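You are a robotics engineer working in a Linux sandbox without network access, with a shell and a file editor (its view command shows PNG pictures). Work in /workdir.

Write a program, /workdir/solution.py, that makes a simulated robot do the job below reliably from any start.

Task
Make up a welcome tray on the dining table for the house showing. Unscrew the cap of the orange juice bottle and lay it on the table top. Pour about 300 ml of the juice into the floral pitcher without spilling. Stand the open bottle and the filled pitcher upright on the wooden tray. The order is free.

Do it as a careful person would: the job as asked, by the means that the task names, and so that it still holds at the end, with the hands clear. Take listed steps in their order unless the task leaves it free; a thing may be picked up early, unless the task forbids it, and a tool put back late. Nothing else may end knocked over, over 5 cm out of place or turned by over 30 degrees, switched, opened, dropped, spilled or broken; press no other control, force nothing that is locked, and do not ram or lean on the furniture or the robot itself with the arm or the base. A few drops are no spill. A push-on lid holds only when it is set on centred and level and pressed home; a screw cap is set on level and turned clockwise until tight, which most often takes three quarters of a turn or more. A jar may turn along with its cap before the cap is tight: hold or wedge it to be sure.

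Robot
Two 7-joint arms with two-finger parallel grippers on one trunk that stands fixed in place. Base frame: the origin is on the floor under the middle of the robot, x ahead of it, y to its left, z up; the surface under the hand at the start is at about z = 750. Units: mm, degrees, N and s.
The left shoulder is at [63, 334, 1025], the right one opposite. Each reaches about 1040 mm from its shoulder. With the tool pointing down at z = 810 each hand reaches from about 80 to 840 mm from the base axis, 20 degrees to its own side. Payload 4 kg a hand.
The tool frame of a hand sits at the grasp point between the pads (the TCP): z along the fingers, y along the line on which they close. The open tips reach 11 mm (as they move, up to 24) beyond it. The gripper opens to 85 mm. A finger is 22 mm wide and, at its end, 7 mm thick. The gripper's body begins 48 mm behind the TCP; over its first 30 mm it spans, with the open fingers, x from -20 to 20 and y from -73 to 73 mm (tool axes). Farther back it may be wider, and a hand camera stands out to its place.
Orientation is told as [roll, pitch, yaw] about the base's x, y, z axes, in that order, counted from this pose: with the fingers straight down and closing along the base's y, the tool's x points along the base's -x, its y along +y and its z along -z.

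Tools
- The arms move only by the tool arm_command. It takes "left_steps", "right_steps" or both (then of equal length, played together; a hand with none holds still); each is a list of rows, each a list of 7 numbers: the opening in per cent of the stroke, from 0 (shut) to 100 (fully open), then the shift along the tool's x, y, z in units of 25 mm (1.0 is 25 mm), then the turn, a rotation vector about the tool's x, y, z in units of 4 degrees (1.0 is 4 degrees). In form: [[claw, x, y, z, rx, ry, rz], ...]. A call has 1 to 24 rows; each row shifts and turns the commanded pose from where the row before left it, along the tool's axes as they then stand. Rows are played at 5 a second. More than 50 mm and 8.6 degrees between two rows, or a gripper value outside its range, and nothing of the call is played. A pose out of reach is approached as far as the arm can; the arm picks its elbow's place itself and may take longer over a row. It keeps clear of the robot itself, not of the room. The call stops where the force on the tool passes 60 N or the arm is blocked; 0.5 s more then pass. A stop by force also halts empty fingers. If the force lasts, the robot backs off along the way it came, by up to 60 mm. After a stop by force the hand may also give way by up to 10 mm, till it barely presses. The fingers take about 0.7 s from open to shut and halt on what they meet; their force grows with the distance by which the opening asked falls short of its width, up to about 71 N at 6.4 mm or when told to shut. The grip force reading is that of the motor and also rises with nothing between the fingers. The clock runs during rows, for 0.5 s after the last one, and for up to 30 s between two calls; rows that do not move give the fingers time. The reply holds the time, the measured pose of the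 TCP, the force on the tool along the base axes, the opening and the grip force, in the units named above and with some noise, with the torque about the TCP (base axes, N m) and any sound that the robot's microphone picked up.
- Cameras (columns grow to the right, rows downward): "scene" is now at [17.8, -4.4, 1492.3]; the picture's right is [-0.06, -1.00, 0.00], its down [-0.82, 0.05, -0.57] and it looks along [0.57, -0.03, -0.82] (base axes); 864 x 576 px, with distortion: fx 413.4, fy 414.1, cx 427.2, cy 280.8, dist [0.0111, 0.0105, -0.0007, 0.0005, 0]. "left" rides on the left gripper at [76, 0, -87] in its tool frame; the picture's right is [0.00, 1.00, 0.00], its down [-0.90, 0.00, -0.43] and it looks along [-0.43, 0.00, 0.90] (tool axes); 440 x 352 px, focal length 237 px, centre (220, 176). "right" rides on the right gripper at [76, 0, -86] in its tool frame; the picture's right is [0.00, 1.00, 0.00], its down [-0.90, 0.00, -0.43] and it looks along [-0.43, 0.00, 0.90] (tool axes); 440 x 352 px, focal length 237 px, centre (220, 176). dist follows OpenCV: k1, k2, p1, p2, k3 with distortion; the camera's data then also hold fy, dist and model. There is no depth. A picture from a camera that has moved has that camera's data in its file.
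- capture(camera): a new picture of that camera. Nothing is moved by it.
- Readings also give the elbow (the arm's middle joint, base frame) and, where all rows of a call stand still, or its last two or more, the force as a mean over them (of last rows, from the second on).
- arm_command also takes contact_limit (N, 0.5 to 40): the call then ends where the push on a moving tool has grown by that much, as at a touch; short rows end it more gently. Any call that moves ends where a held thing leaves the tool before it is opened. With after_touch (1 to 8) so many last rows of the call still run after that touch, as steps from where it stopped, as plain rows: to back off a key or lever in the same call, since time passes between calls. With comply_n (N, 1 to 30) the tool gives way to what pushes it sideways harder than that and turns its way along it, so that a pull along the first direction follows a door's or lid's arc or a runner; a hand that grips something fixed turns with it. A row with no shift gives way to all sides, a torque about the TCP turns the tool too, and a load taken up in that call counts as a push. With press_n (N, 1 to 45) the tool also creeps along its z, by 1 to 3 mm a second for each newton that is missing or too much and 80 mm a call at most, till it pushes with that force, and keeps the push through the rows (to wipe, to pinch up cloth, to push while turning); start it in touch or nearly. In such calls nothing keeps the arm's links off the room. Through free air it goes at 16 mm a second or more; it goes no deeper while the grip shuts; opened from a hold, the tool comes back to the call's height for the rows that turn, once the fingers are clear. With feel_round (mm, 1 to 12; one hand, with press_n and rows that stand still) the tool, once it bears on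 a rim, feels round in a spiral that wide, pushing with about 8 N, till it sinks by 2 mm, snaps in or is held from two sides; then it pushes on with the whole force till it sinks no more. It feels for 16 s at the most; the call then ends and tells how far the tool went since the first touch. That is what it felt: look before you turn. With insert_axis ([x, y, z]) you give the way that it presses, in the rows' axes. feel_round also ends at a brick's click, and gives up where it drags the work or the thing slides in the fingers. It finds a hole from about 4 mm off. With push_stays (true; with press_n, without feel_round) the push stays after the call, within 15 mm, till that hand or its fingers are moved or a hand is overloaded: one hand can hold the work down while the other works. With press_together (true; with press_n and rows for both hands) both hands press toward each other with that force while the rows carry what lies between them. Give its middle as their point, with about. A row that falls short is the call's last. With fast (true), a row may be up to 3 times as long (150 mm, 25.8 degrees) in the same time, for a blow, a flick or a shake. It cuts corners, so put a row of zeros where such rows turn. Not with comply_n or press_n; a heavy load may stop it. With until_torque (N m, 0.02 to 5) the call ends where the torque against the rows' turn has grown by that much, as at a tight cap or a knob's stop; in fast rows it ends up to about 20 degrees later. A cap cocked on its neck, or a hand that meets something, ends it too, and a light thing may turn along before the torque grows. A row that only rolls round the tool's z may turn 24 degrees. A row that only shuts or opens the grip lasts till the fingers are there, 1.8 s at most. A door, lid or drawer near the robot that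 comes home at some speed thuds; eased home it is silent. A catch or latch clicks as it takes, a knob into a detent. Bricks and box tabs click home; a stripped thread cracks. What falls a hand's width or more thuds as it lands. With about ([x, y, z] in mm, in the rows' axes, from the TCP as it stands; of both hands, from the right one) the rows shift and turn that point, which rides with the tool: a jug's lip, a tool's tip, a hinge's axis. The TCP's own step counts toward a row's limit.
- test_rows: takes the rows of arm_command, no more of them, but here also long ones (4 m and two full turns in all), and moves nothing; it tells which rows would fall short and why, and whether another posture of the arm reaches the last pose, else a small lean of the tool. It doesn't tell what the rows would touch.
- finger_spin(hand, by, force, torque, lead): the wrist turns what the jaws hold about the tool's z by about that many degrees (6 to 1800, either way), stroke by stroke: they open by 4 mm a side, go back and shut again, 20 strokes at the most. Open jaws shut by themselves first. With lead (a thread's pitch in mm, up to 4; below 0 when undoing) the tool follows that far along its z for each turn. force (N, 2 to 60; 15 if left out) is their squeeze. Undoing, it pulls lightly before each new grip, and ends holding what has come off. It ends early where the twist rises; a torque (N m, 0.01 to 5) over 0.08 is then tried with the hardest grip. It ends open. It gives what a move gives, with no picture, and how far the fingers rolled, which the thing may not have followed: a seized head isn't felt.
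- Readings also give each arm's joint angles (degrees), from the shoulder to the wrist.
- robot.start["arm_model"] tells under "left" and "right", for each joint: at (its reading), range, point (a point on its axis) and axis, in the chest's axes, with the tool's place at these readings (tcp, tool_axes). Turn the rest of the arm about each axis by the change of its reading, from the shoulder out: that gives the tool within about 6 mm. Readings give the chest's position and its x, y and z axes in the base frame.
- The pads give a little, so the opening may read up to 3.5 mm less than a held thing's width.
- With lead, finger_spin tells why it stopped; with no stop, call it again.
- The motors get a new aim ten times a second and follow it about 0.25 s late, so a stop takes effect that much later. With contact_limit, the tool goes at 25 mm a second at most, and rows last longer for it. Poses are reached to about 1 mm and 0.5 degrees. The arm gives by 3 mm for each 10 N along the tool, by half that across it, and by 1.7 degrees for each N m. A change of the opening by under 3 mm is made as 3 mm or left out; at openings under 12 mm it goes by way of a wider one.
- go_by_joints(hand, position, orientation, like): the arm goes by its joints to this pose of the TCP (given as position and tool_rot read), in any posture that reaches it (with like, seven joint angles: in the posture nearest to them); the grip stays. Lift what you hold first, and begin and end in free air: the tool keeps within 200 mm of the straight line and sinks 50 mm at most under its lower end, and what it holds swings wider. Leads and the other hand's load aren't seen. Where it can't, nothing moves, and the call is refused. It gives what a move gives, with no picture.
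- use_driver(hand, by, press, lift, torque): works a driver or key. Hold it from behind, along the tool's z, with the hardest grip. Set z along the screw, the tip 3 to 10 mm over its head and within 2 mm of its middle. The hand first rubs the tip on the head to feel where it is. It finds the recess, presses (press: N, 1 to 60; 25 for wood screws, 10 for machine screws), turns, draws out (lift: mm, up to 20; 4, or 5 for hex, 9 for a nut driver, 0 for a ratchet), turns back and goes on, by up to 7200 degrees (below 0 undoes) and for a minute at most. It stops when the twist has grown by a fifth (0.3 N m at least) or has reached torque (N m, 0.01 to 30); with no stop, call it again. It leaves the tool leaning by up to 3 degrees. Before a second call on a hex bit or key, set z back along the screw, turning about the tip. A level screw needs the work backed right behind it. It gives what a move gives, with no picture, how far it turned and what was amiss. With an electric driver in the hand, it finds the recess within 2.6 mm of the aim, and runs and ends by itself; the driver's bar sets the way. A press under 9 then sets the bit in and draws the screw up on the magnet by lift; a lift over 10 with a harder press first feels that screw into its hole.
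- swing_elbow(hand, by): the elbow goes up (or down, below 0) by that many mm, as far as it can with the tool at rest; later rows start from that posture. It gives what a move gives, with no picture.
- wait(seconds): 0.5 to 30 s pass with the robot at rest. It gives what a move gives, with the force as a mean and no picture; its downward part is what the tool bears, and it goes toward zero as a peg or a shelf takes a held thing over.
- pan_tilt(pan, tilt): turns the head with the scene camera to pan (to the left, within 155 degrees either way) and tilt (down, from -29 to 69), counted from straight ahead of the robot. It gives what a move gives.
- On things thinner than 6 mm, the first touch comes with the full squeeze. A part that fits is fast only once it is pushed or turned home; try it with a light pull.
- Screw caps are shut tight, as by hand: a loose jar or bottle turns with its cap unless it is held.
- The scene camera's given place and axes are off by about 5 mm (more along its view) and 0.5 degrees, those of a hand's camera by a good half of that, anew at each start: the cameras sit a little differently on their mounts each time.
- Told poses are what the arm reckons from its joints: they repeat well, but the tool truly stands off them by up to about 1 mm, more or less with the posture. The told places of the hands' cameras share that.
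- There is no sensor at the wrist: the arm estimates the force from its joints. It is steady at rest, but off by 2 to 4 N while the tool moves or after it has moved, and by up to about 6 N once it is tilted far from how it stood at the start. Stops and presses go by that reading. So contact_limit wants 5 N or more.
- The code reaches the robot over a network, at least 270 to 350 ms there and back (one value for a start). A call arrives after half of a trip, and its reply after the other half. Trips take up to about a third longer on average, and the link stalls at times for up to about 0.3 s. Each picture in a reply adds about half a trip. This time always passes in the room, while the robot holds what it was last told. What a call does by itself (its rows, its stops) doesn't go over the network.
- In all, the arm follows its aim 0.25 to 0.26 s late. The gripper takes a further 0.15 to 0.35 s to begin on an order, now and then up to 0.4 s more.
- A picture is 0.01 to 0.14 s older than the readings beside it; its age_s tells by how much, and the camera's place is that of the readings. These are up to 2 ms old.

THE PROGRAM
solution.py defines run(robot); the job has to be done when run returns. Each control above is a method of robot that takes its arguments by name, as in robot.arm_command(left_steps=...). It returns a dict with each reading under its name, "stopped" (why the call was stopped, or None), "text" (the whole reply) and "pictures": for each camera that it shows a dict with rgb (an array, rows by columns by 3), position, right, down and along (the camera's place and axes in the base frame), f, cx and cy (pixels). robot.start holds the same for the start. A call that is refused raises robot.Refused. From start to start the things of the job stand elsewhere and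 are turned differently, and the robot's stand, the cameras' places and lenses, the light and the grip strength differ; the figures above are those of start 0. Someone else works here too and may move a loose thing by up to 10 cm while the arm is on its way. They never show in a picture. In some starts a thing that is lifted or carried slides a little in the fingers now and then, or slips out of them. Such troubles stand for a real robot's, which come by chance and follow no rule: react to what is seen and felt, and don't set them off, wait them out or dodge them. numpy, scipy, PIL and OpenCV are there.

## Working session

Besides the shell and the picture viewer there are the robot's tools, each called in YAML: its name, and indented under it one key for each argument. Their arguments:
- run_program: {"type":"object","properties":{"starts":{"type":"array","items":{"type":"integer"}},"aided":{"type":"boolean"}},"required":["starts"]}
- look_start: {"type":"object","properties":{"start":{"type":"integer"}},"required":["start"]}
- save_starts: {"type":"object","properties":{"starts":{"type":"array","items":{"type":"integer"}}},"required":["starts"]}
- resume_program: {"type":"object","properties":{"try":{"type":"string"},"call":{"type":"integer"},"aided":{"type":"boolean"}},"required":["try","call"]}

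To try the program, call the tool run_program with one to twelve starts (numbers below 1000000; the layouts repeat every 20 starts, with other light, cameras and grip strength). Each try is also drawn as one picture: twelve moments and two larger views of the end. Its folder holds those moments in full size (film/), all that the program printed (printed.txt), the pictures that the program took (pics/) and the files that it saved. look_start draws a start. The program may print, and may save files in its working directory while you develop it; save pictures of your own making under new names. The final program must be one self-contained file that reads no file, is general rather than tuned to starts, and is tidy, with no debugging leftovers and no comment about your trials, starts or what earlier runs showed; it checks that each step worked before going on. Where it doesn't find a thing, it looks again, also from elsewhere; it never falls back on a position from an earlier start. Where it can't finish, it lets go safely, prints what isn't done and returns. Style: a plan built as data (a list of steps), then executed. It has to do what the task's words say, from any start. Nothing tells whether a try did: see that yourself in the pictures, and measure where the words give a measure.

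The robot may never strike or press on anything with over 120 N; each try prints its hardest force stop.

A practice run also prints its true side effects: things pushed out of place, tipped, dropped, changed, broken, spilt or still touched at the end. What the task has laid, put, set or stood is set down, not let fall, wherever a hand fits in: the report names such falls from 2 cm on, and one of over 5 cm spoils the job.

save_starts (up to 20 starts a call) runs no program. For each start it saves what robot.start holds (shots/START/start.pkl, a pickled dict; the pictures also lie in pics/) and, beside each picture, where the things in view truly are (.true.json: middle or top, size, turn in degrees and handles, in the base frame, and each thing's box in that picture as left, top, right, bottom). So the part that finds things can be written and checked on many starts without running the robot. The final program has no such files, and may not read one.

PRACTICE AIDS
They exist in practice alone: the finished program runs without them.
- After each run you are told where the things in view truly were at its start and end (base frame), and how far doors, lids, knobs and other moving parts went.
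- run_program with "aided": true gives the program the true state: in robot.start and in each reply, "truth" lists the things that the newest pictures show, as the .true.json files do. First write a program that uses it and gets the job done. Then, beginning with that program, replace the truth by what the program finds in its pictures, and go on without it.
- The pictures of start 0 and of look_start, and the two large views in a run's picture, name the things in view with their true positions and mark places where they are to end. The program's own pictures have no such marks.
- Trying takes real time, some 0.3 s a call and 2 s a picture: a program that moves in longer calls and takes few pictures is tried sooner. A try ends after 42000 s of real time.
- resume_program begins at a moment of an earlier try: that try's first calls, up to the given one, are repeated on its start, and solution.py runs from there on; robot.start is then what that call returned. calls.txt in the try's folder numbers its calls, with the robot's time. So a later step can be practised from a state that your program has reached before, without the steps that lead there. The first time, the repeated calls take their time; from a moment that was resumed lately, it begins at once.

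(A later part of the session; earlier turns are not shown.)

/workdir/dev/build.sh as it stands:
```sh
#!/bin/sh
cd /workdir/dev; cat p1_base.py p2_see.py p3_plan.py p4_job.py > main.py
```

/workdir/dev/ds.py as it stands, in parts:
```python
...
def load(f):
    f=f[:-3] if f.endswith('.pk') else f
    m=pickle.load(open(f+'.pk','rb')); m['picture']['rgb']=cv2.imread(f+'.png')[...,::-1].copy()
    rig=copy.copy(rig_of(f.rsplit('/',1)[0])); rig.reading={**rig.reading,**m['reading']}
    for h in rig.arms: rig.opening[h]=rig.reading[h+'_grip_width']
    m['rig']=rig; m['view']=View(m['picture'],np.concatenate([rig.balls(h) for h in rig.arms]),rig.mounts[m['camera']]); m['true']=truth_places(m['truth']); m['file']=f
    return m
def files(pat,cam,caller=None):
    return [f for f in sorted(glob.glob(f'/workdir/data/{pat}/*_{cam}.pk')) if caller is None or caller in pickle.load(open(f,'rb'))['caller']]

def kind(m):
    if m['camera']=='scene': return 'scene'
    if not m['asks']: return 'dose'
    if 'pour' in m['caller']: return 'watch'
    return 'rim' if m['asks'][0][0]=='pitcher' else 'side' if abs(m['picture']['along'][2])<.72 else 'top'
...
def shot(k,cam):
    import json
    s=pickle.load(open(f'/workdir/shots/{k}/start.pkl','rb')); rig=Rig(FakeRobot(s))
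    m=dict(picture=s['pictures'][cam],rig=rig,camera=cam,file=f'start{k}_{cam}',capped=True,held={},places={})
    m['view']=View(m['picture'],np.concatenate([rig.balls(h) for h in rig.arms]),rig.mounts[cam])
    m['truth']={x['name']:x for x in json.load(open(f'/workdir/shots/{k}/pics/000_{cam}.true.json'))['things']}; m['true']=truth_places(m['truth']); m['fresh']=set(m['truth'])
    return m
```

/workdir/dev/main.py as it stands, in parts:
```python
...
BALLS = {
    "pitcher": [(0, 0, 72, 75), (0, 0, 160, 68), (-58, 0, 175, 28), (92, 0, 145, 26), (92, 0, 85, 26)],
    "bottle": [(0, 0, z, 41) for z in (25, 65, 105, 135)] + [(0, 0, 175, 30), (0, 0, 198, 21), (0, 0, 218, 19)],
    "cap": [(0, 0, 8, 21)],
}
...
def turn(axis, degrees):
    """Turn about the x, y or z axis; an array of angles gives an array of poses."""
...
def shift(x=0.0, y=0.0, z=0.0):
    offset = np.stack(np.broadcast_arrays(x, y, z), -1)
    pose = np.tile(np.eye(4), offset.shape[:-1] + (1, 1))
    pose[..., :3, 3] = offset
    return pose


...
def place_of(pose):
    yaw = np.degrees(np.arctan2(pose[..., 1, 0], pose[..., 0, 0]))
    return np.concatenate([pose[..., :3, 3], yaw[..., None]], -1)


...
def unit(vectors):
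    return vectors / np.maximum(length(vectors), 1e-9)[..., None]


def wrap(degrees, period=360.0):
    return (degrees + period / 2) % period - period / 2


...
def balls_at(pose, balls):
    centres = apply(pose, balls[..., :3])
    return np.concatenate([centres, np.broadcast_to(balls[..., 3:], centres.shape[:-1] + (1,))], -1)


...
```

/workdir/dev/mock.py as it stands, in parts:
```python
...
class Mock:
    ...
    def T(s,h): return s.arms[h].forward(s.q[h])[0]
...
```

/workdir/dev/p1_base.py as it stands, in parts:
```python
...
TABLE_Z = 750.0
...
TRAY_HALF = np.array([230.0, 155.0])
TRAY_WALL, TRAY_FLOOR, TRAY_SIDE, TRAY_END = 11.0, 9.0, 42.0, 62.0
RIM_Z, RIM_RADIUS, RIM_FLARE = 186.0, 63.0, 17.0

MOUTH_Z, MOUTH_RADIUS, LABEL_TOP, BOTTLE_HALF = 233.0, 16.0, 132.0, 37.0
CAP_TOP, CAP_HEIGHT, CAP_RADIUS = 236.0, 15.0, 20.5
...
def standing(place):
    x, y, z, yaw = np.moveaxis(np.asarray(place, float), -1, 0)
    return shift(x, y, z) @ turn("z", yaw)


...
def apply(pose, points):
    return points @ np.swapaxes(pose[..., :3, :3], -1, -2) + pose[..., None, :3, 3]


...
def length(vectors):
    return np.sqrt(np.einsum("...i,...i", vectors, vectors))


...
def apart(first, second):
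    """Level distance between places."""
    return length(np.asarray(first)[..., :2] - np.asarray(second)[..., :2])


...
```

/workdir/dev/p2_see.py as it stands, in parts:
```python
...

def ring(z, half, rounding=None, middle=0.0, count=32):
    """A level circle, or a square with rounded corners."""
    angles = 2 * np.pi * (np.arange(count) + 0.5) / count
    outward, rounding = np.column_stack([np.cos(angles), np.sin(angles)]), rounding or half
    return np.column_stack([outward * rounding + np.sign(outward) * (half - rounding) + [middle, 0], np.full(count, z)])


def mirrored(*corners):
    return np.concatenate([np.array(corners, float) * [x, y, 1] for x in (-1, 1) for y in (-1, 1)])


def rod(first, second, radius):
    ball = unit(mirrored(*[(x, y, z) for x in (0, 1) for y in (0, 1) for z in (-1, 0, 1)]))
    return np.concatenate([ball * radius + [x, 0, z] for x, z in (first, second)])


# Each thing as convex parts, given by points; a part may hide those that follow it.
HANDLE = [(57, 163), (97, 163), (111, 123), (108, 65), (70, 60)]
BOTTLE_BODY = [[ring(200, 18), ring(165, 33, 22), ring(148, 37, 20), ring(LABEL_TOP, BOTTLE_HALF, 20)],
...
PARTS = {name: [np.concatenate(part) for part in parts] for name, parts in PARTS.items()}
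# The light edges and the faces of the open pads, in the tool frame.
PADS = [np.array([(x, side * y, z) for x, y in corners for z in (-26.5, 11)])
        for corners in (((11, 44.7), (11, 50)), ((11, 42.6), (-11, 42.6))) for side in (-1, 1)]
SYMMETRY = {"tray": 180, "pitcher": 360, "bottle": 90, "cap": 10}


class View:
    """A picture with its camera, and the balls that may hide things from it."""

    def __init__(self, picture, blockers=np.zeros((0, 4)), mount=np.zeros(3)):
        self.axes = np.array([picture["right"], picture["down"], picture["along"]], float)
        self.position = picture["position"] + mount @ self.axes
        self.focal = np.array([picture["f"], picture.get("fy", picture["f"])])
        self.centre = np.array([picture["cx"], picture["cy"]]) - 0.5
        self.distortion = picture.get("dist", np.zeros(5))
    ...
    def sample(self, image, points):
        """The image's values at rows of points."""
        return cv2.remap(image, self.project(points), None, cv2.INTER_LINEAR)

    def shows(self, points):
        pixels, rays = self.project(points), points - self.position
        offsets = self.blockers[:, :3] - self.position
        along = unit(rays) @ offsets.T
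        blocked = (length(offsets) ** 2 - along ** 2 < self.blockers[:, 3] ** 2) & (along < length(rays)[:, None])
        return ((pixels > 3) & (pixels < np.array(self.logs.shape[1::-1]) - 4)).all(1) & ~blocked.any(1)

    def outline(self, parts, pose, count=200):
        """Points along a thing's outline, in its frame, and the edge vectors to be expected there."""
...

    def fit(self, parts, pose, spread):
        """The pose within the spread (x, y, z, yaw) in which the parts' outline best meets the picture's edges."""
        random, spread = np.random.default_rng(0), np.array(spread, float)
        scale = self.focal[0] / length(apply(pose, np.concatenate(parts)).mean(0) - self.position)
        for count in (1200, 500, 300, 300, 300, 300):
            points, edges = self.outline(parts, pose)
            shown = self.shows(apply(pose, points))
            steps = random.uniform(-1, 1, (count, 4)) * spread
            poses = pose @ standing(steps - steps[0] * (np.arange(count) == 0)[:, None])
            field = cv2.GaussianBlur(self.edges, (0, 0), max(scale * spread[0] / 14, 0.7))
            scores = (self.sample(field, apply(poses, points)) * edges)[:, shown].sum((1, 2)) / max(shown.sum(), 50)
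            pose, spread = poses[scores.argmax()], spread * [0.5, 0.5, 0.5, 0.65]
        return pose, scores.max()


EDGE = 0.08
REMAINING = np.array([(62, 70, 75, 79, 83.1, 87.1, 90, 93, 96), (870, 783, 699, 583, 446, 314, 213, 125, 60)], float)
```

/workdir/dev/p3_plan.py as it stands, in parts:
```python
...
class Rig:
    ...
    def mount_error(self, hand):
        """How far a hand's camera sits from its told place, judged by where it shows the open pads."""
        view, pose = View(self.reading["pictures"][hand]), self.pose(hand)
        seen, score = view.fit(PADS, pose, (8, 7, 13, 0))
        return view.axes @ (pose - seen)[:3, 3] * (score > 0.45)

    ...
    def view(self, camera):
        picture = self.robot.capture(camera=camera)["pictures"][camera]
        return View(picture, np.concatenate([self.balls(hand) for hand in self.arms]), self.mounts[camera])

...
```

```bash
cd /workdir/dev; python3 - <<'E'
s=open('p1_base.py').read()
s=s.replace("MOUTH_Z, MOUTH_RADIUS, LABEL_TOP, BOTTLE_HALF = 233.0, 16.0, 132.0, 37.0","MOUTH_Z, MOUTH_RADIUS, LABEL_TOP, BOTTLE_HALF = 233.0, 16.0, 134.5, 37.0")
open('p1_base.py','w').write(s)
s=open('p2_see.py').read()
a=s.index('HANDLE = ['); b=s.index('# The light edges')
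s=s[:a]+'''HANDLE = [(57, 163), (93, 163), (110, 126), (107, 66), (70, 60)]
BODY = [[ring(200, 17), ring(182, 26, 22), ring(165, 32, 23), ring(150, 36, 25), ring(LABEL_TOP, BOTTLE_HALF, 25)],
        [ring(LABEL_TOP, BOTTLE_HALF, 25), ring(10, BOTTLE_HALF, 25), ring(1, 33, 22)]]
PARTS = {
    "tray": [[mirrored((*TRAY_HALF, 0), (*TRAY_HALF, TRAY_SIDE), (TRAY_HALF[0], 60, TRAY_END))]],
    "pitcher": [[ring(RIM_Z, RIM_RADIUS), ring(RIM_Z, 19, middle=-64)],
                [ring(z, radius) for z, radius in ((150, 60), (110, 70), (72, 74.5), (40, 69.5), (2, 50))]]
    + [[rod(first, second, 6)] for first, second in zip(HANDLE, HANDLE[1:])],
    "bottle": [[ring(232, CAP_RADIUS), ring(216, CAP_RADIUS)]] + BODY,
    "open bottle": [[ring(217, CAP_RADIUS - 1)]] + BODY,
    "cap": [[ring(CAP_HEIGHT - 1, CAP_RADIUS), ring(0, CAP_RADIUS)]],
}
PARTS = {name: [np.concatenate(part) for part in parts] for name, parts in PARTS.items()}
# How a thing stands out from the table: weights of the log colours, heights on its axis, size; the turns to try.
Looks = namedtuple("Looks", "tint heights size yaws")
LOOKS = {
    "tray": Looks((0, 2.5, -1.5), [20], 100, range(0, 180, 30)),
    "pitcher": Looks((0.3, 0.2, 0.5), [50, 120, 180], 40, range(0, 360, 60)),
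    "bottle": Looks((1.6, 0, -0.6), [-20, 40, 100, 150, 230], 16, range(0, 90, 45)),
    "cap": Looks((0, 1.6, -0.6), [10], 12, [0]),
}
'''+s[b:]
s=s.replace('''SYMMETRY = {"tray": 180, "pitcher": 360, "bottle": 90, "cap": 10}
''','')
s=s.replace("cv2.INTER_LINEAR)","cv2.INTER_LINEAR, borderMode=cv2.BORDER_REPLICATE)")
s=s.replace('''

EDGE = 0.08''','''
    def blobs(self, looks):
        """The three spots on the table that look most like a thing."""
        grid = np.stack(np.meshgrid(np.arange(150, 1100, 8), np.arange(-700, 650, 8), TABLE_Z), -1)[:, :, 0]
        plan = np.mean([self.sample(self.logs @ np.float32(looks.tint), grid + [0, 0, z]) for z in looks.heights], 0)
        heat = cv2.GaussianBlur(plan, (0, 0), looks.size / 8) - cv2.GaussianBlur(plan, (0, 0), looks.size / 4)
        peaks = (heat == cv2.dilate(heat, np.ones((9, 9)))) & (length(grid[..., :2] - [600, -50]) < 560)
        spots = grid[peaks][np.argsort(-heat[peaks])]
        return spots[self.shows(spots + [0, 0, looks.heights[-1]])][:3]


EDGE = 0.08''')
open('p2_see.py','w').write(s)
E
./build.sh; cat > t10.py <<'E'
from ds import *
ms=[shot(k,'scene') for k in range(20)]+[load(f) for f in files('0*','scene')]
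R={}
TN={'tray':'wooden tray','pitcher':'floral pitcher','bottle':'orange juice bottle','cap':'lid'}
for m in ms:
    v=m['view']; held=[x[0] for x in m['held'].values()]
    for n in TN:
        if TN[n] not in m['fresh'] or n in held or (n=='cap' and m['true']['cap'][2]>800): continue
        d=apart(v.blobs(LOOKS[n]),m['true'][n]); key='open bottle' if n=='bottle' and not m['capped'] else n
        sh=v.shows(apply(standing(m['true'][n]),v.outline(PARTS[key],standing(m['true'][n]))[0])).mean()
        R.setdefault(key,[]).append(f"{d.argmin()}:{d.min():.0f}"+(f"({sh:.1f})" if sh<.9 else ''))
for k in R: print(k,' '.join(R[k]))
E
python3 t10.py
```

```text
tray 0:70 0:58(0.9) 0:43(0.9) 0:45 0:38 0:28 0:40 0:56(0.9) 0:42(0.8) 0:68(0.7) 0:57 0:65(0.7) 0:99(0.7) 0:48(0.9) 0:56 0:74(0.7) 0:73 0:40 0:81(0.7) 0:51(0.7) 0:5 0:5 0:62 0:375(0.5) 0:368(0.5) 0:375(0.5) 0:368(0.5) 0:48 0:10 0:72 0:11(0.9) 0:16 0:16 0:11 0:11 0:4 0:4 0:58 0:101 0:134 0:108(0.8) 0:109 0:51 0:51 0:22 0:120(0.7) 0:108(0.7) 0:12(0.8) 0:53 0:86 0:91 0:91 0:107(0.8) 0:115 0:84 0:78 0:78 0:94 0:94 0:68 0:99 0:103 0:103 0:131 0:98 0:56 0:82 0:82(0.7) 0:125(0.7) 0:101 0:34 0:93 0:31 0:67 0:119(0.6) 0:99 0:102 0:124 0:124 0:168(0.9) 0:110
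pitcher 0:24 1:21 0:17 0:42 0:3(0.9) 1:24 0:4 1:27 1:15 1:36 0:21 0:16 1:21 0:22 0:40 2:334 0:13 0:4 1:23(0.8) 0:19 0:24 0:26 0:28 2:383(0.3) 2:383(0.3) 2:383(0.3) 2:383(0.3) 0:42 0:37 0:43 0:43 0:37 0:37 0:37 0:37 0:37 0:37 1:16 0:26 0:26(0.8) 1:376(0.6) 0:26 0:17 0:15 0:41 0:41 0:41 0:41 0:41 0:13 0:62 0:51 0:51(0.4) 0:58 1:24 0:44 0:44 0:47 0:44 0:4 0:274 0:274 0:274 0:274(0.5) 0:274 1:34 1:42 1:49 2:57(0.5) 1:49 1:15 0:44 0:44 0:44(0.9) 1:58(0.6) 0:52 1:47 0:278 0:278 0:278 0:278
bottle 2:15 2:400 0:510(0.8) 1:595 2:5 2:727 0:10 0:560 0:585 2:676 0:638 2:650 0:571 0:754 2:13 0:625 2:22 1:12 1:570 2:697 0:753 0:753 0:753 1:707 1:707 1:579 2:394 2:394 0:510 0:510 0:510 1:595 1:595 2:727 2:727 0:10 2:432 0:621 1:560 0:560 0:585 0:585 1:526 2:676 2:676
cap 1:176(0.0) 0:12 0:12 0:12 0:12 0:13 0:13 0:374(0.0) 0:5 0:7(0.5) 0:378(0.0) 0:4 0:4 0:15 0:437(0.0) 1:382(0.0) 2:315(0.0) 0:10 0:10
open bottle 0:492 1:512 1:609 1:532 2:253 0:534 1:559 1:314
```

```bash
cd /workdir/dev; python3 - <<'E'
s=open('p2_see.py').read()
a=s.index('# How a thing stands out'); b=s.index('# The light edges')
s=s[:a]+'''YAWS = {"tray": range(0, 180, 6), "pitcher": range(0, 360, 40), "bottle": (0, 45), "open bottle": (0, 45), "cap": [0]}
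'''+s[b:]
a=s.index('    def fit('); b=s.index('EDGE = 0.08')
s=s[:a]+'''    def best_step(self, parts, pose, steps, field, count):
        """Of the poses that the steps lead to, the one whose outline best meets the edges, with its score."""
        points, edges = self.outline(parts, pose, count)
        shown, poses = self.shows(apply(pose, points)), pose @ standing(steps)
        scores = (self.sample(field, apply(poses, points)) * edges)[:, shown].sum((1, 2)) / max(shown.sum(), 0.35 * len(shown))
        return Match(scores.max(), poses[scores.argmax()], shown.mean())

    def softened(self, pose, blur):
        scale = self.focal[0] / length(pose[:3, 3] - self.position)
        return cv2.GaussianBlur(self.edges, (0, 0), max(scale * blur, 0.7))

    def fit(self, parts, pose, spread):
        """The best match within the spread (x, y, z, yaw) around the pose."""
        random, spread = np.random.default_rng(0), np.array(spread, float)
        for count in (1200, 500, 300, 300, 300, 300):
            steps = np.vstack([np.zeros(4), random.uniform(-spread, spread, (count, 4))])
            match = self.best_step(parts, pose, steps, self.softened(pose, spread[0] / 10), 200)
            pose, spread = match.pose, spread * [0.5, 0.5, 0.5, 0.65]
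        return match

    def search(self, name, debug=False):
        """The best match anywhere on the table."""
        field = self.softened(shift(600, 0, TABLE_Z), 5)
        side = np.arange(-100, 101, 10)
        patch = np.stack(np.meshgrid(side, side, 0, 0), -1).reshape(-1, 4)
        rough = [self.best_step(PARTS[name], standing([x, y, TABLE_Z, yaw]), patch @ turn("z", yaw), field, 70)
                 for x in range(330, 1000, 200) for y in range(-450, 450, 200) for yaw in YAWS[name]]
        rough.sort(key=lambda match: -match.score)
        return [self.fit(PARTS[name], match.pose, (14, 14, 0, 180 / len(YAWS[name]) / (1 if name == "pitcher" else 2))) for match in rough[:8]]


Match = namedtuple("Match", "score pose shown")
'''+s[b:]
open('p2_see.py','w').write(s)
s=open('p3_plan.py').read()
s=s.replace("seen, score = view.fit(PADS","score, seen, _ = view.fit(PADS")
open('p3_plan.py','w').write(s)
E
./build.sh; cat > t10.py <<'E'
from ds import *
import time
ms=[shot(k,'scene') for k in range(20)] if sys.argv[1]=='0' else [load(f) for f in files('010*','scene')]
R={};T=Counter()
TN={'tray':'wooden tray','pitcher':'floral pitcher','bottle':'orange juice bottle','cap':'lid'}
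for m in ms:
    v=m['view']; held=[x[0] for x in m['held'].values()]
    for n in TN:
        if TN[n] not in m['fresh'] or n in held or (n=='cap' and m['true']['cap'][2]>800): continue
        key='open bottle' if n=='bottle' and not m['capped'] else n; t=time.time()
        L=v.search(key); T[key]=round(time.time()-t,1)
        d=np.array([apart(place_of(x.pose),m['true'][n]) for x in L]); sc=np.array([x.score for x in L])
        ok=d<30; b=L[sc.argmax()]; dy=wrap(place_of(b.pose)[3]-m['true'][n][3],{'tray':180,'pitcher':360,'bottle':90,'cap':1}[n])
        R.setdefault(key,[]).append(f"{'' if ok[sc.argmax()] else '!!'}{100*max([0,*sc[ok]]):.0f}/{100*max([0,*sc[~ok]]):.0f}@{ok.argmax()}"+(f"y{dy:.0f}" if abs(dy)>5 else '')+(f"({b.shown:.1f})" if b.shown<.85 else ''))
for k in R: print(k,T[k],' '.join(R[k]))
E
export OMP_NUM_THREADS=1; (python3 t10.py 0 > ../v/1.txt & python3 t10.py 1 > ../v/2.txt; wait); cat ../v/1.txt ../v/2.txt
```

```text
tray 2.0 79/45@0 53/52@0 82/53@0 82/50@0 80/44@0 82/55@0 71/0@0 64/42@0 76/0@0(0.8) 78/56@0(0.7) 77/0@0 70/0@0(0.8) 77/59@0(0.7) 83/47@0 82/47@0 80/55@0(0.7) 80/46@0 83/39@0 80/56@0(0.7) 75/69@0(0.7)
pitcher 0.9 68/0@0 68/26@0 69/30@0 69/0@0 66/0@0 72/0@0 53/31@0y77 72/0@0 77/9@0 67/32@0y-8 71/18@0 68/22@0 73/0@0 75/0@0 67/11@0 70/0@0 63/43@0 70/0@0 66/33@0(0.8) 75/0@0
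bottle 0.5 74/34@0 78/34@0 75/27@0y-6 77/46@0 82/35@0 80/37@0 80/36@0 77/34@0y-9 79/31@0 80/24@0 79/36@0 80/46@0 80/29@0 77/26@0 72/33@0 85/32@0 75/33@0 79/46@0 72/24@0 80/35@0
tray 2.2 55/0@0 50/38@0 !!46/54@0 57/43@0(0.8) 50/49@0 83/50@0 83/50@0 72/44@0 65/53@0(0.7) 65/53@0(0.7) 65/55@0(0.8) 70/42@0 80/0@0 70/43@0 70/51@0 66/44@0(0.8) 68/40@0 83/56@0 74/55@0 74/55@0 72/56@0 74/56@0 69/0@0 63/38@0 63/37@0 63/43@0 !!57/60@0(0.8) 58/38@0 64/41@0 58/45@0 !!52/64@4y90(0.6) !!0/63@0(0.4) 57/39@0 79/0@0 70/47@0 70/0@0 67/51@0 !!53/67@7(0.7) 70/0@0 77/47@0 68/49@0 68/48@0 63/56@0 62/47@0
pitcher 1.0 67/0@0 69/0@0 58/0@0(0.8) !!0/25@0y141(0.7) 66/0@0 69/0@0 70/0@0 66/0@0 67/21@0 67/17@0 67/45@0 66/29@0 69/0@0 64/0@0 64/22@0 77/0@0(0.4) 64/0@0 72/0@0 73/0@0 72/27@0 72/50@0 69/31@0 53/34@0y81 68/34@0 68/34@0 68/34@0 49/38@6(0.5) 68/34@0 71/0@0 70/0@0 64/37@0 71/4@0(0.6) 70/0@0 77/0@0 73/0@0 64/0@0 70/0@0 80/30@0(0.6) 74/0@0 67/0@0y-12 43/0@0y18 52/16@0 47/29@0 53/0@0
bottle 0.5 79/35@0 77/35@0 79/35@0 79/34@0 79/35@0 81/35@0 81/35@0 80/37@0 80/36@0 81/38@0 80/38@0 81/38@0 77/33@0y-11 77/32@0y-11 80/35@0 80/33@0 70/33@0 80/26@0 79/27@0y6
cap 0.5 89/71@0 89/58@0 !!0/67@0(0.3) 90/57@0 91/62@3(0.5) !!0/50@0(0.5) 88/65@0 90/47@0 90/49@0 !!0/49@0 !!0/58@0 !!0/72@0(0.3) 89/50@0 89/54@0
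open bottle 0.5 53/35@0 67/34@0 57/33@0 55/42@0 66/41@0 58/30@0 64/32@0 58/29@0
```

```bash
cd /workdir/dev; python3 - <<'E'
s=open('p2_see.py').read()
a=s.index('YAWS = {'); b=s.index('# The light edges')
s=s[:a]+'''# The turn after which a thing's outline repeats, and the step by which a search goes through it.
TURNS = {"tray": (180, 6), "pitcher": (360, 24), "bottle": (90, 30), "open bottle": (90, 30), "cap": (1, 1)}
'''+s[b:]
a=s.index('    def best_step('); b=s.index('EDGE = 0.08')
s=s[:a]+'''    def best_of(self, poses, parts, field, count):
        """Of poses close to the first one, the one in which the parts' outline best meets the edges."""
        points, edges = self.outline(parts, poses[0], count)
        shown = self.shows(apply(poses[0], points))
        totals = (self.sample(field, apply(poses, points)) * edges)[:, shown].sum((1, 2))
        return Match(totals.max() / np.sqrt(max(shown.sum(), 1) * len(shown)), poses[totals.argmax()], shown.mean())

    def softened(self, pose, blur):
        scale = self.focal[0] / length(pose[:3, 3] - self.position)
        return cv2.GaussianBlur(self.edges, (0, 0), max(scale * blur, 0.7))

    def fit(self, parts, pose, reach, swing, depth):
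        """The best match near the pose: shifted in its own plane, turned in it, and moved along the line of sight."""
        random, spread = np.random.default_rng(0), np.array([reach, reach, 0, swing], float)
        sight = unit(apply(pose, np.concatenate(parts)).mean(0) - self.position)
        for count in (1500, 600, 400, 400, 300, 300, 300):
            draws = np.vstack([np.zeros(4), random.uniform(-1, 1, (count, 4))])
            poses = shift(*np.outer(sight, draws[:, 2] * depth)) @ pose @ standing(draws * spread)
            match = self.best_of(poses, parts, self.softened(pose, spread[0] / 10), 200)
            pose, spread, depth = match.pose, spread * [0.55, 0.55, 0, 0.65], depth * 0.7
        return match

    def search(self, shape):
        """The best match anywhere on the table."""
        field, (period, step) = self.softened(shift(600, 0, TABLE_Z), 5), TURNS[shape]
        across = np.array(sorted(range(-100, 101, 10), key=abs))
        patch = shift(*np.meshgrid(across, across)).reshape(-1, 4, 4)
        rough = [self.best_of(patch @ standing([x, y, TABLE_Z, yaw]), PARTS[shape], field, 70)
                 for x in range(330, 1000, 200) for y in range(-450, 450, 200) for yaw in range(0, period, step)]
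        rough.sort(key=lambda match: -match.score)
        return [self.fit(PARTS[shape], match.pose, 14, step, 12) for match in rough[:10]]

    def grounded(self, pose, parts, height):
        """The place at this height that looks the same as the pose."""
        sight = apply(pose, np.concatenate(parts)).mean(0) - self.position
        return place_of(shift(*sight * (height - pose[2, 3]) / sight[2]) @ pose)


Match = namedtuple("Match", "score pose shown")
'''+s[b:]
open('p2_see.py','w').write(s)
s=open('p3_plan.py').read()
s=s.replace("view.fit(PADS, pose, (8, 7, 13, 0))","view.fit(PADS, pose, 8, 0, 10)")
open('p3_plan.py','w').write(s)
E
./build.sh; cat > t11.py <<'E'
from ds import *
rng=np.random.default_rng(0); R={}
part=int(sys.argv[1]); pat=sys.argv[2] if len(sys.argv)>2 else '010*'
for f in sorted(glob.glob(f'/workdir/data/{pat}/*_*.pk')):
    m=pickle.load(open(f,'rb')); k=kind(m)
    if k=='dose' or (k=='scene')!=part: continue
    m=load(f); v=m['view']; base=v.blockers
    for n,near in m['asks']:
        key='open bottle' if n=='bottle' and not m['capped'] else n; true=m['true'][n]
        v.blockers=np.concatenate([base]+[balls_at(standing(m['true'][o]),np.array(BALLS[o],float)) for o in('pitcher','bottle') if o!=n and o in m['true']])
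        for rep in range(1 if part else 2):
            g=true+np.r_[rng.uniform(-15,15,2),0,rng.uniform(-10,10)*(0.3 if n=='tray' else 1)]
            x=v.fit(PARTS[key],standing(g),36,8 if n=='tray' else 20,12 if part else 3); p=v.grounded(x.pose,PARTS[key],true[2]); e=p-true; e[3]=wrap(e[3],TURNS[key][0])
            a=unit((true[:3]-v.position)*[1,1,0]) if k!='top' else unit(v.axes[1]*[-1,-1,0]); 
            R.setdefault((k,key),[]).append((e[:3]@a,np.cross(a,e[:3])[2],e[3],x.score*100,x.pose[2,3]-true[2]))
            if apart(p,true)>(18 if part else 4) or abs(e[3])>(15 if k=='top' else 7) or x.score<.4: print(k,key,f[-18:],e,round(x.score,2),round(x.shown,2))
for k,x in R.items():
    x=np.array(x); print(k,len(x),'mean',x.mean(0),'sd',x.std(0),'min score',x[:,3].min().round())
E
export OMP_NUM_THREADS=1; (python3 t11.py 0 > ../v/1.txt & python3 t11.py 1 > ../v/2.txt; wait); cat ../v/1.txt ../v/2.txt | cut -c1-150
```

```text
side bottle tart1/042_right.pk [ 1.  -3.5  0.  -8.4] 0.44 0.72
rim pitcher start4/014_left.pk [ 1.1  0.2  0.  11.7] 0.38 0.94
side bottle tart4/034_right.pk [  0.6  -1.3   0.  -12.3] 0.56 0.88
side bottle tart5/037_right.pk [-1.1 -1.   0.  13.5] 0.6 0.86
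rim pitcher start7/014_left.pk [-0.7  0.8  0.  18.6] 0.41 0.94
rim pitcher start7/016_left.pk [-0.2  0.1  0.  12.9] 0.44 0.93
side bottle tart7/039_right.pk [-1.9 -2.7  0.  -9.5] 0.56 0.85
side bottle tart8/060_right.pk [  1.9  -0.1   0.  -12.4] 0.62 0.87
side bottle tart8/060_right.pk [  1.9   0.4   0.  -12.2] 0.63 0.87
('rim', 'pitcher') 52 mean [-0.2 -0.5  0.7 59.4 -1. ] sd [1.3 0.8 3.6 6.1 1.2] min score 38.0
('side', 'bottle') 64 mean [-0.3 -0.2 -1.2 56.8  0.3] sd [1.5 0.8 4.3 6.8 1. ] min score 44.0
('top', 'bottle') 60 mean [-1.  -0.6 -0.2 66.6 -2.1] sd [0.9 0.7 4.8 6.1 1.7] min score 55.0
('watch', 'pitcher') 16 mean [ 0.6 -0.1 -0.  79.5 -0.4] sd [0.7 1.3 0.5 4.1 1.1] min score 74.0
scene pitcher tart1/032_scene.pk [-19.  -12.7   0.   -0.7] 0.7 1.0
scene pitcher tart1/078_scene.pk [-18.  -13.    0.    0.9] 0.58 0.7
scene pitcher tart1/118_scene.pk [-20.4 -12.6   0.  -28.9] 0.33 0.18
scene pitcher tart1/134_scene.pk [-19.5 -12.6   0.   -0.9] 0.64 0.89
scene pitcher tart5/123_scene.pk [-4.1  1.8  0.   8.1] 0.74 0.85
scene tray tart7/078_scene.pk [ -0.9 -18.7   0.    1.2] 0.5 0.55
('scene', 'tray') 44 mean [-2.7  0.4  0.  71.7 -5.4] sd [6.9 6.9 0.5 8.4 7.2] min score 47.0
('scene', 'pitcher') 44 mean [-3.8 -0.4 -0.3 67.1 -0.6] sd [8.1 5.7 4.6 9.2 6.1] min score 33.0
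('scene', 'bottle') 19 mean [-2.4 -0.3 -1.6 79.3  1.9] sd [6.9 4.4 2.8 2.4 4.6] min score 72.0
('scene', 'open bottle') 8 mean [-5.2  0.1  0.5 60.2 -1.9] sd [8.4 6.6 1.6 5.1 5.1] min score 52.0
```

```bash
cd /workdir/dev; python3 - <<'E'
s=open('p2_see.py').read()
a=s.index('    def fit('); b=s.index('    def search(')
s=s[:a]+'''    def fit(self, parts, pose, reach, swing, depth):
        """The best match near the pose: shifted in its own plane, turned in it, and moved along the line of sight."""
        random, sight = np.random.default_rng(0), unit(middle(parts, pose) - self.position)
        for count in (400, 200, 150, 150, 100, 100, 100):
            x, y, away = np.vstack([np.zeros(3), random.uniform(-1, 1, (count, 3))]).T
            poses = shift(*np.outer(sight, away * depth)) @ pose @ shift(x * reach, y * reach)
            field = self.softened(pose, reach / 10)
            match = best(self.best_of(poses @ turn("z", yaw), parts, field, 200) for yaw in {*np.linspace(-swing, swing, 7)})
            pose, reach, swing, depth = match.pose, reach * 0.5, swing * 0.7, depth * 0.7
        return match

'''+s[b:]
s=s.replace("sight = apply(pose, np.concatenate(parts)).mean(0) - self.position","sight = middle(parts, pose) - self.position")
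s=s.replace('''class View:''','''def middle(parts, pose):
    return apply(pose, np.concatenate(parts)).mean(0)


def best(matches):
    return max(matches, key=lambda match: match.score)


class View:''')
s=s.replace("def ring(z, half, rounding=None, middle=0.0, count=32)","def ring(z, half, rounding=None, x=0.0, count=32)").replace("+ [middle, 0]","+ [x, 0]").replace("middle=-64","x=-64")
open('p2_see.py','w').write(s)
E
./build.sh; export OMP_NUM_THREADS=1; time (python3 t11.py 0 > ../v/1.txt & python3 t11.py 1 > ../v/2.txt; wait); cat ../v/1.txt ../v/2.txt | cut -c1-150
```

```text
side bottle tart1/040_right.pk [-0.8 -0.9  0.   7.2] 0.45 0.72
side bottle tart1/042_right.pk [ 1.1 -4.1  0.  -8.5] 0.44 0.72
side bottle tart2/046_right.pk [ -0.7  -1.1   0.  -14.1] 0.56 0.87
side bottle tart7/039_right.pk [-1.6 -2.1  0.  -7.6] 0.57 0.85
side bottle tart8/060_right.pk [  1.9   0.2   0.  -10.8] 0.63 0.87
side bottle tart8/060_right.pk [  1.9   0.4   0.  -10.6] 0.63 0.87
('rim', 'pitcher') 52 mean [-0.4 -0.5 -0.  60.2 -0.7] sd [1.  0.8 0.7 4.6 1.2] min score 46.0
('side', 'bottle') 64 mean [-0.1 -0.2 -1.3 57.5  0.7] sd [1.5 0.7 4.1 7.1 1.2] min score 44.0
('top', 'bottle') 60 mean [-0.7 -0.6 -0.4 66.4 -1.3] sd [0.8 0.7 4.6 6.3 1.8] min score 54.0
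('watch', 'pitcher') 16 mean [ 0.5 -0.1 -0.1 80.9 -0.2] sd [0.8 1.3 0.4 4.1 0.7] min score 74.0
scene pitcher tart1/032_scene.pk [-19.1 -12.7   0.   -0.8] 0.71 1.0
scene pitcher tart1/078_scene.pk [-18.5 -12.5   0.   -0.5] 0.58 0.71
scene pitcher tart1/118_scene.pk [-20.1 -12.8   0.   -2.7] 0.36 0.19
scene pitcher tart1/134_scene.pk [-18.8 -12.6   0.   -0.5] 0.65 0.9
scene open bottle tart1/134_scene.pk [-14.8 -12.4   0.    2.1] 0.53 1.0
scene tray tart7/078_scene.pk [ -0.6 -18.8   0.    1.5] 0.51 0.54
('scene', 'tray') 44 mean [-2.6  0.3  0.  72.  -4.8] sd [7.1 6.9 0.5 8.3 8. ] min score 47.0
('scene', 'pitcher') 44 mean [-3.8 -0.4 -0.1 67.4  0.7] sd [8.1 5.7 1.2 9.  6.5] min score 36.0
('scene', 'bottle') 19 mean [-2.4 -0.3 -1.1 79.9  3.1] sd [7.  4.5 3.1 2.3 4.3] min score 72.0
('scene', 'open bottle') 8 mean [-5.2  0.  -0.1 60.9 -0.4] sd [8.7 6.6 1.9 5.1 4.5] min score 53.0
real	0m30.249s
user	0m50.482s
sys	0m0.212s
```

```bash
cd /workdir/dev; cat > t12.py <<'E'
from ds import *
def sring(z,h,n,count=48):
    a=2*np.pi*(np.arange(count)+.5)/count; c,s=np.cos(a),np.sin(a); r=h*(np.abs(c)**n+np.abs(s)**n)**(-1/n)
    return np.column_stack([r*c,r*s,np.full(count,z)])
def bottle(p):
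    return [np.concatenate(x) for x in ([sring(232,20.5,2),sring(216,20.5,2)],[sring(200,p['a'],2),sring(182,p['b'],p['nb']),sring(165,p['c'],p['nc']),sring(150,p['d'],p['n']),sring(p['lt'],p['h'],p['n'])],
            [sring(p['lt'],p['h'],p['n']),sring(p['fz'],p['h'],p['n']),sring(p['f0'],p['f'],p['n'])])]
p=dict(a=17,b=26,nb=2.4,c=32,nc=2.8,d=36,n=3.3,lt=134.5,h=37,fz=10,f=33,f0=1)
items=[]
for f in sorted(glob.glob('/workdir/data/010*/*_right.pk')+glob.glob('/workdir/data/010*/*_left.pk')):
    m=pickle.load(open(f,'rb'))
    if kind(m) not in('side','top') or any(x[0]=='bottle' for x in m['held'].values()): continue
    m=load(f); v=m['view']; T=standing(m['true']['bottle']); items.append([v,T,cv2.GaussianBlur(v.edges,(0,0),1.),kind(m),T])
def total(p):
    parts=bottle(p); return np.mean([v.best_of(T[None],parts,F,200).score for v,T,F,_,_ in items])
for rnd,step in enumerate((1,.5,.5)):
    for it in items: it[1]=it[0].fit(bottle(p),it[4],1.5,0,1).pose
    b=total(p)
    for k in p:
        for d in (step,-step):
            d*=0.3 if k[0]=='n' else 1
            while (s:=total({**p,k:p[k]+d}))>b+3e-4: b=s; p[k]=round(p[k]+d,2)
    print(round(b,3),p,flush=True)
for parts in (PARTS['bottle'],bottle(p)):
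    E={}
    for v,_,F,k,T in items:
        x=v.fit(parts,T@standing([5,-7,0,4]),36,20,3); e=wrap(place_of(x.pose)[3]-place_of(T)[3],90)
        E.setdefault((k,int(apart(v.position,T[:3,3])/60),v.position[2]>1050),[]).append(round(e))
    print(E)
E
python3 t12.py
```

```text
0.571 {'a': 18, 'b': 26, 'nb': 2.4, 'c': 33, 'nc': 2.8, 'd': 36, 'n': 3.3, 'lt': 134.5, 'h': 37, 'fz': 10, 'f': 31, 'f0': 1}
0.574 {'a': 18, 'b': 26, 'nb': 2.4, 'c': 33, 'nc': 2.8, 'd': 36.5, 'n': 3.3, 'lt': 134.5, 'h': 37, 'fz': 10.5, 'f': 31, 'f0': 1}
0.574 {'a': 18, 'b': 26, 'nb': 2.4, 'c': 33, 'nc': 2.8, 'd': 36.5, 'n': 3.3, 'lt': 134.5, 'h': 37, 'fz': 10.5, 'f': 31, 'f0': 1}
{('side', 3, np.True_): [3, 4, -4, -4, 5, -4, 4, -4], ('side', 3, np.False_): [-6, -6, 0, 1, 2, -7, -11, 4], ('side', 2, np.False_): [4, -1, -1, -1, -1, 1, -1, 0, -2, 1, -1, -2, 1, -3, 1, 0], ('top', 0, np.True_): [-1, 0, 0, -4], ('top', 1, np.True_): [-3, -3]}
{('side', 3, np.True_): [2, 0, -1, -5, 1, -1, 3, 0], ('side', 3, np.False_): [2, -3, 0, 1, -2, -6, -7, 1], ('side', 2, np.False_): [0, -4, -4, -3, 1, -2, -4, -2, -4, -2, 0, 0, -3, -3, 0, -1], ('top', 0, np.True_): [0, 0, -1, -1], ('top', 1, np.True_): [1, -2]}
```

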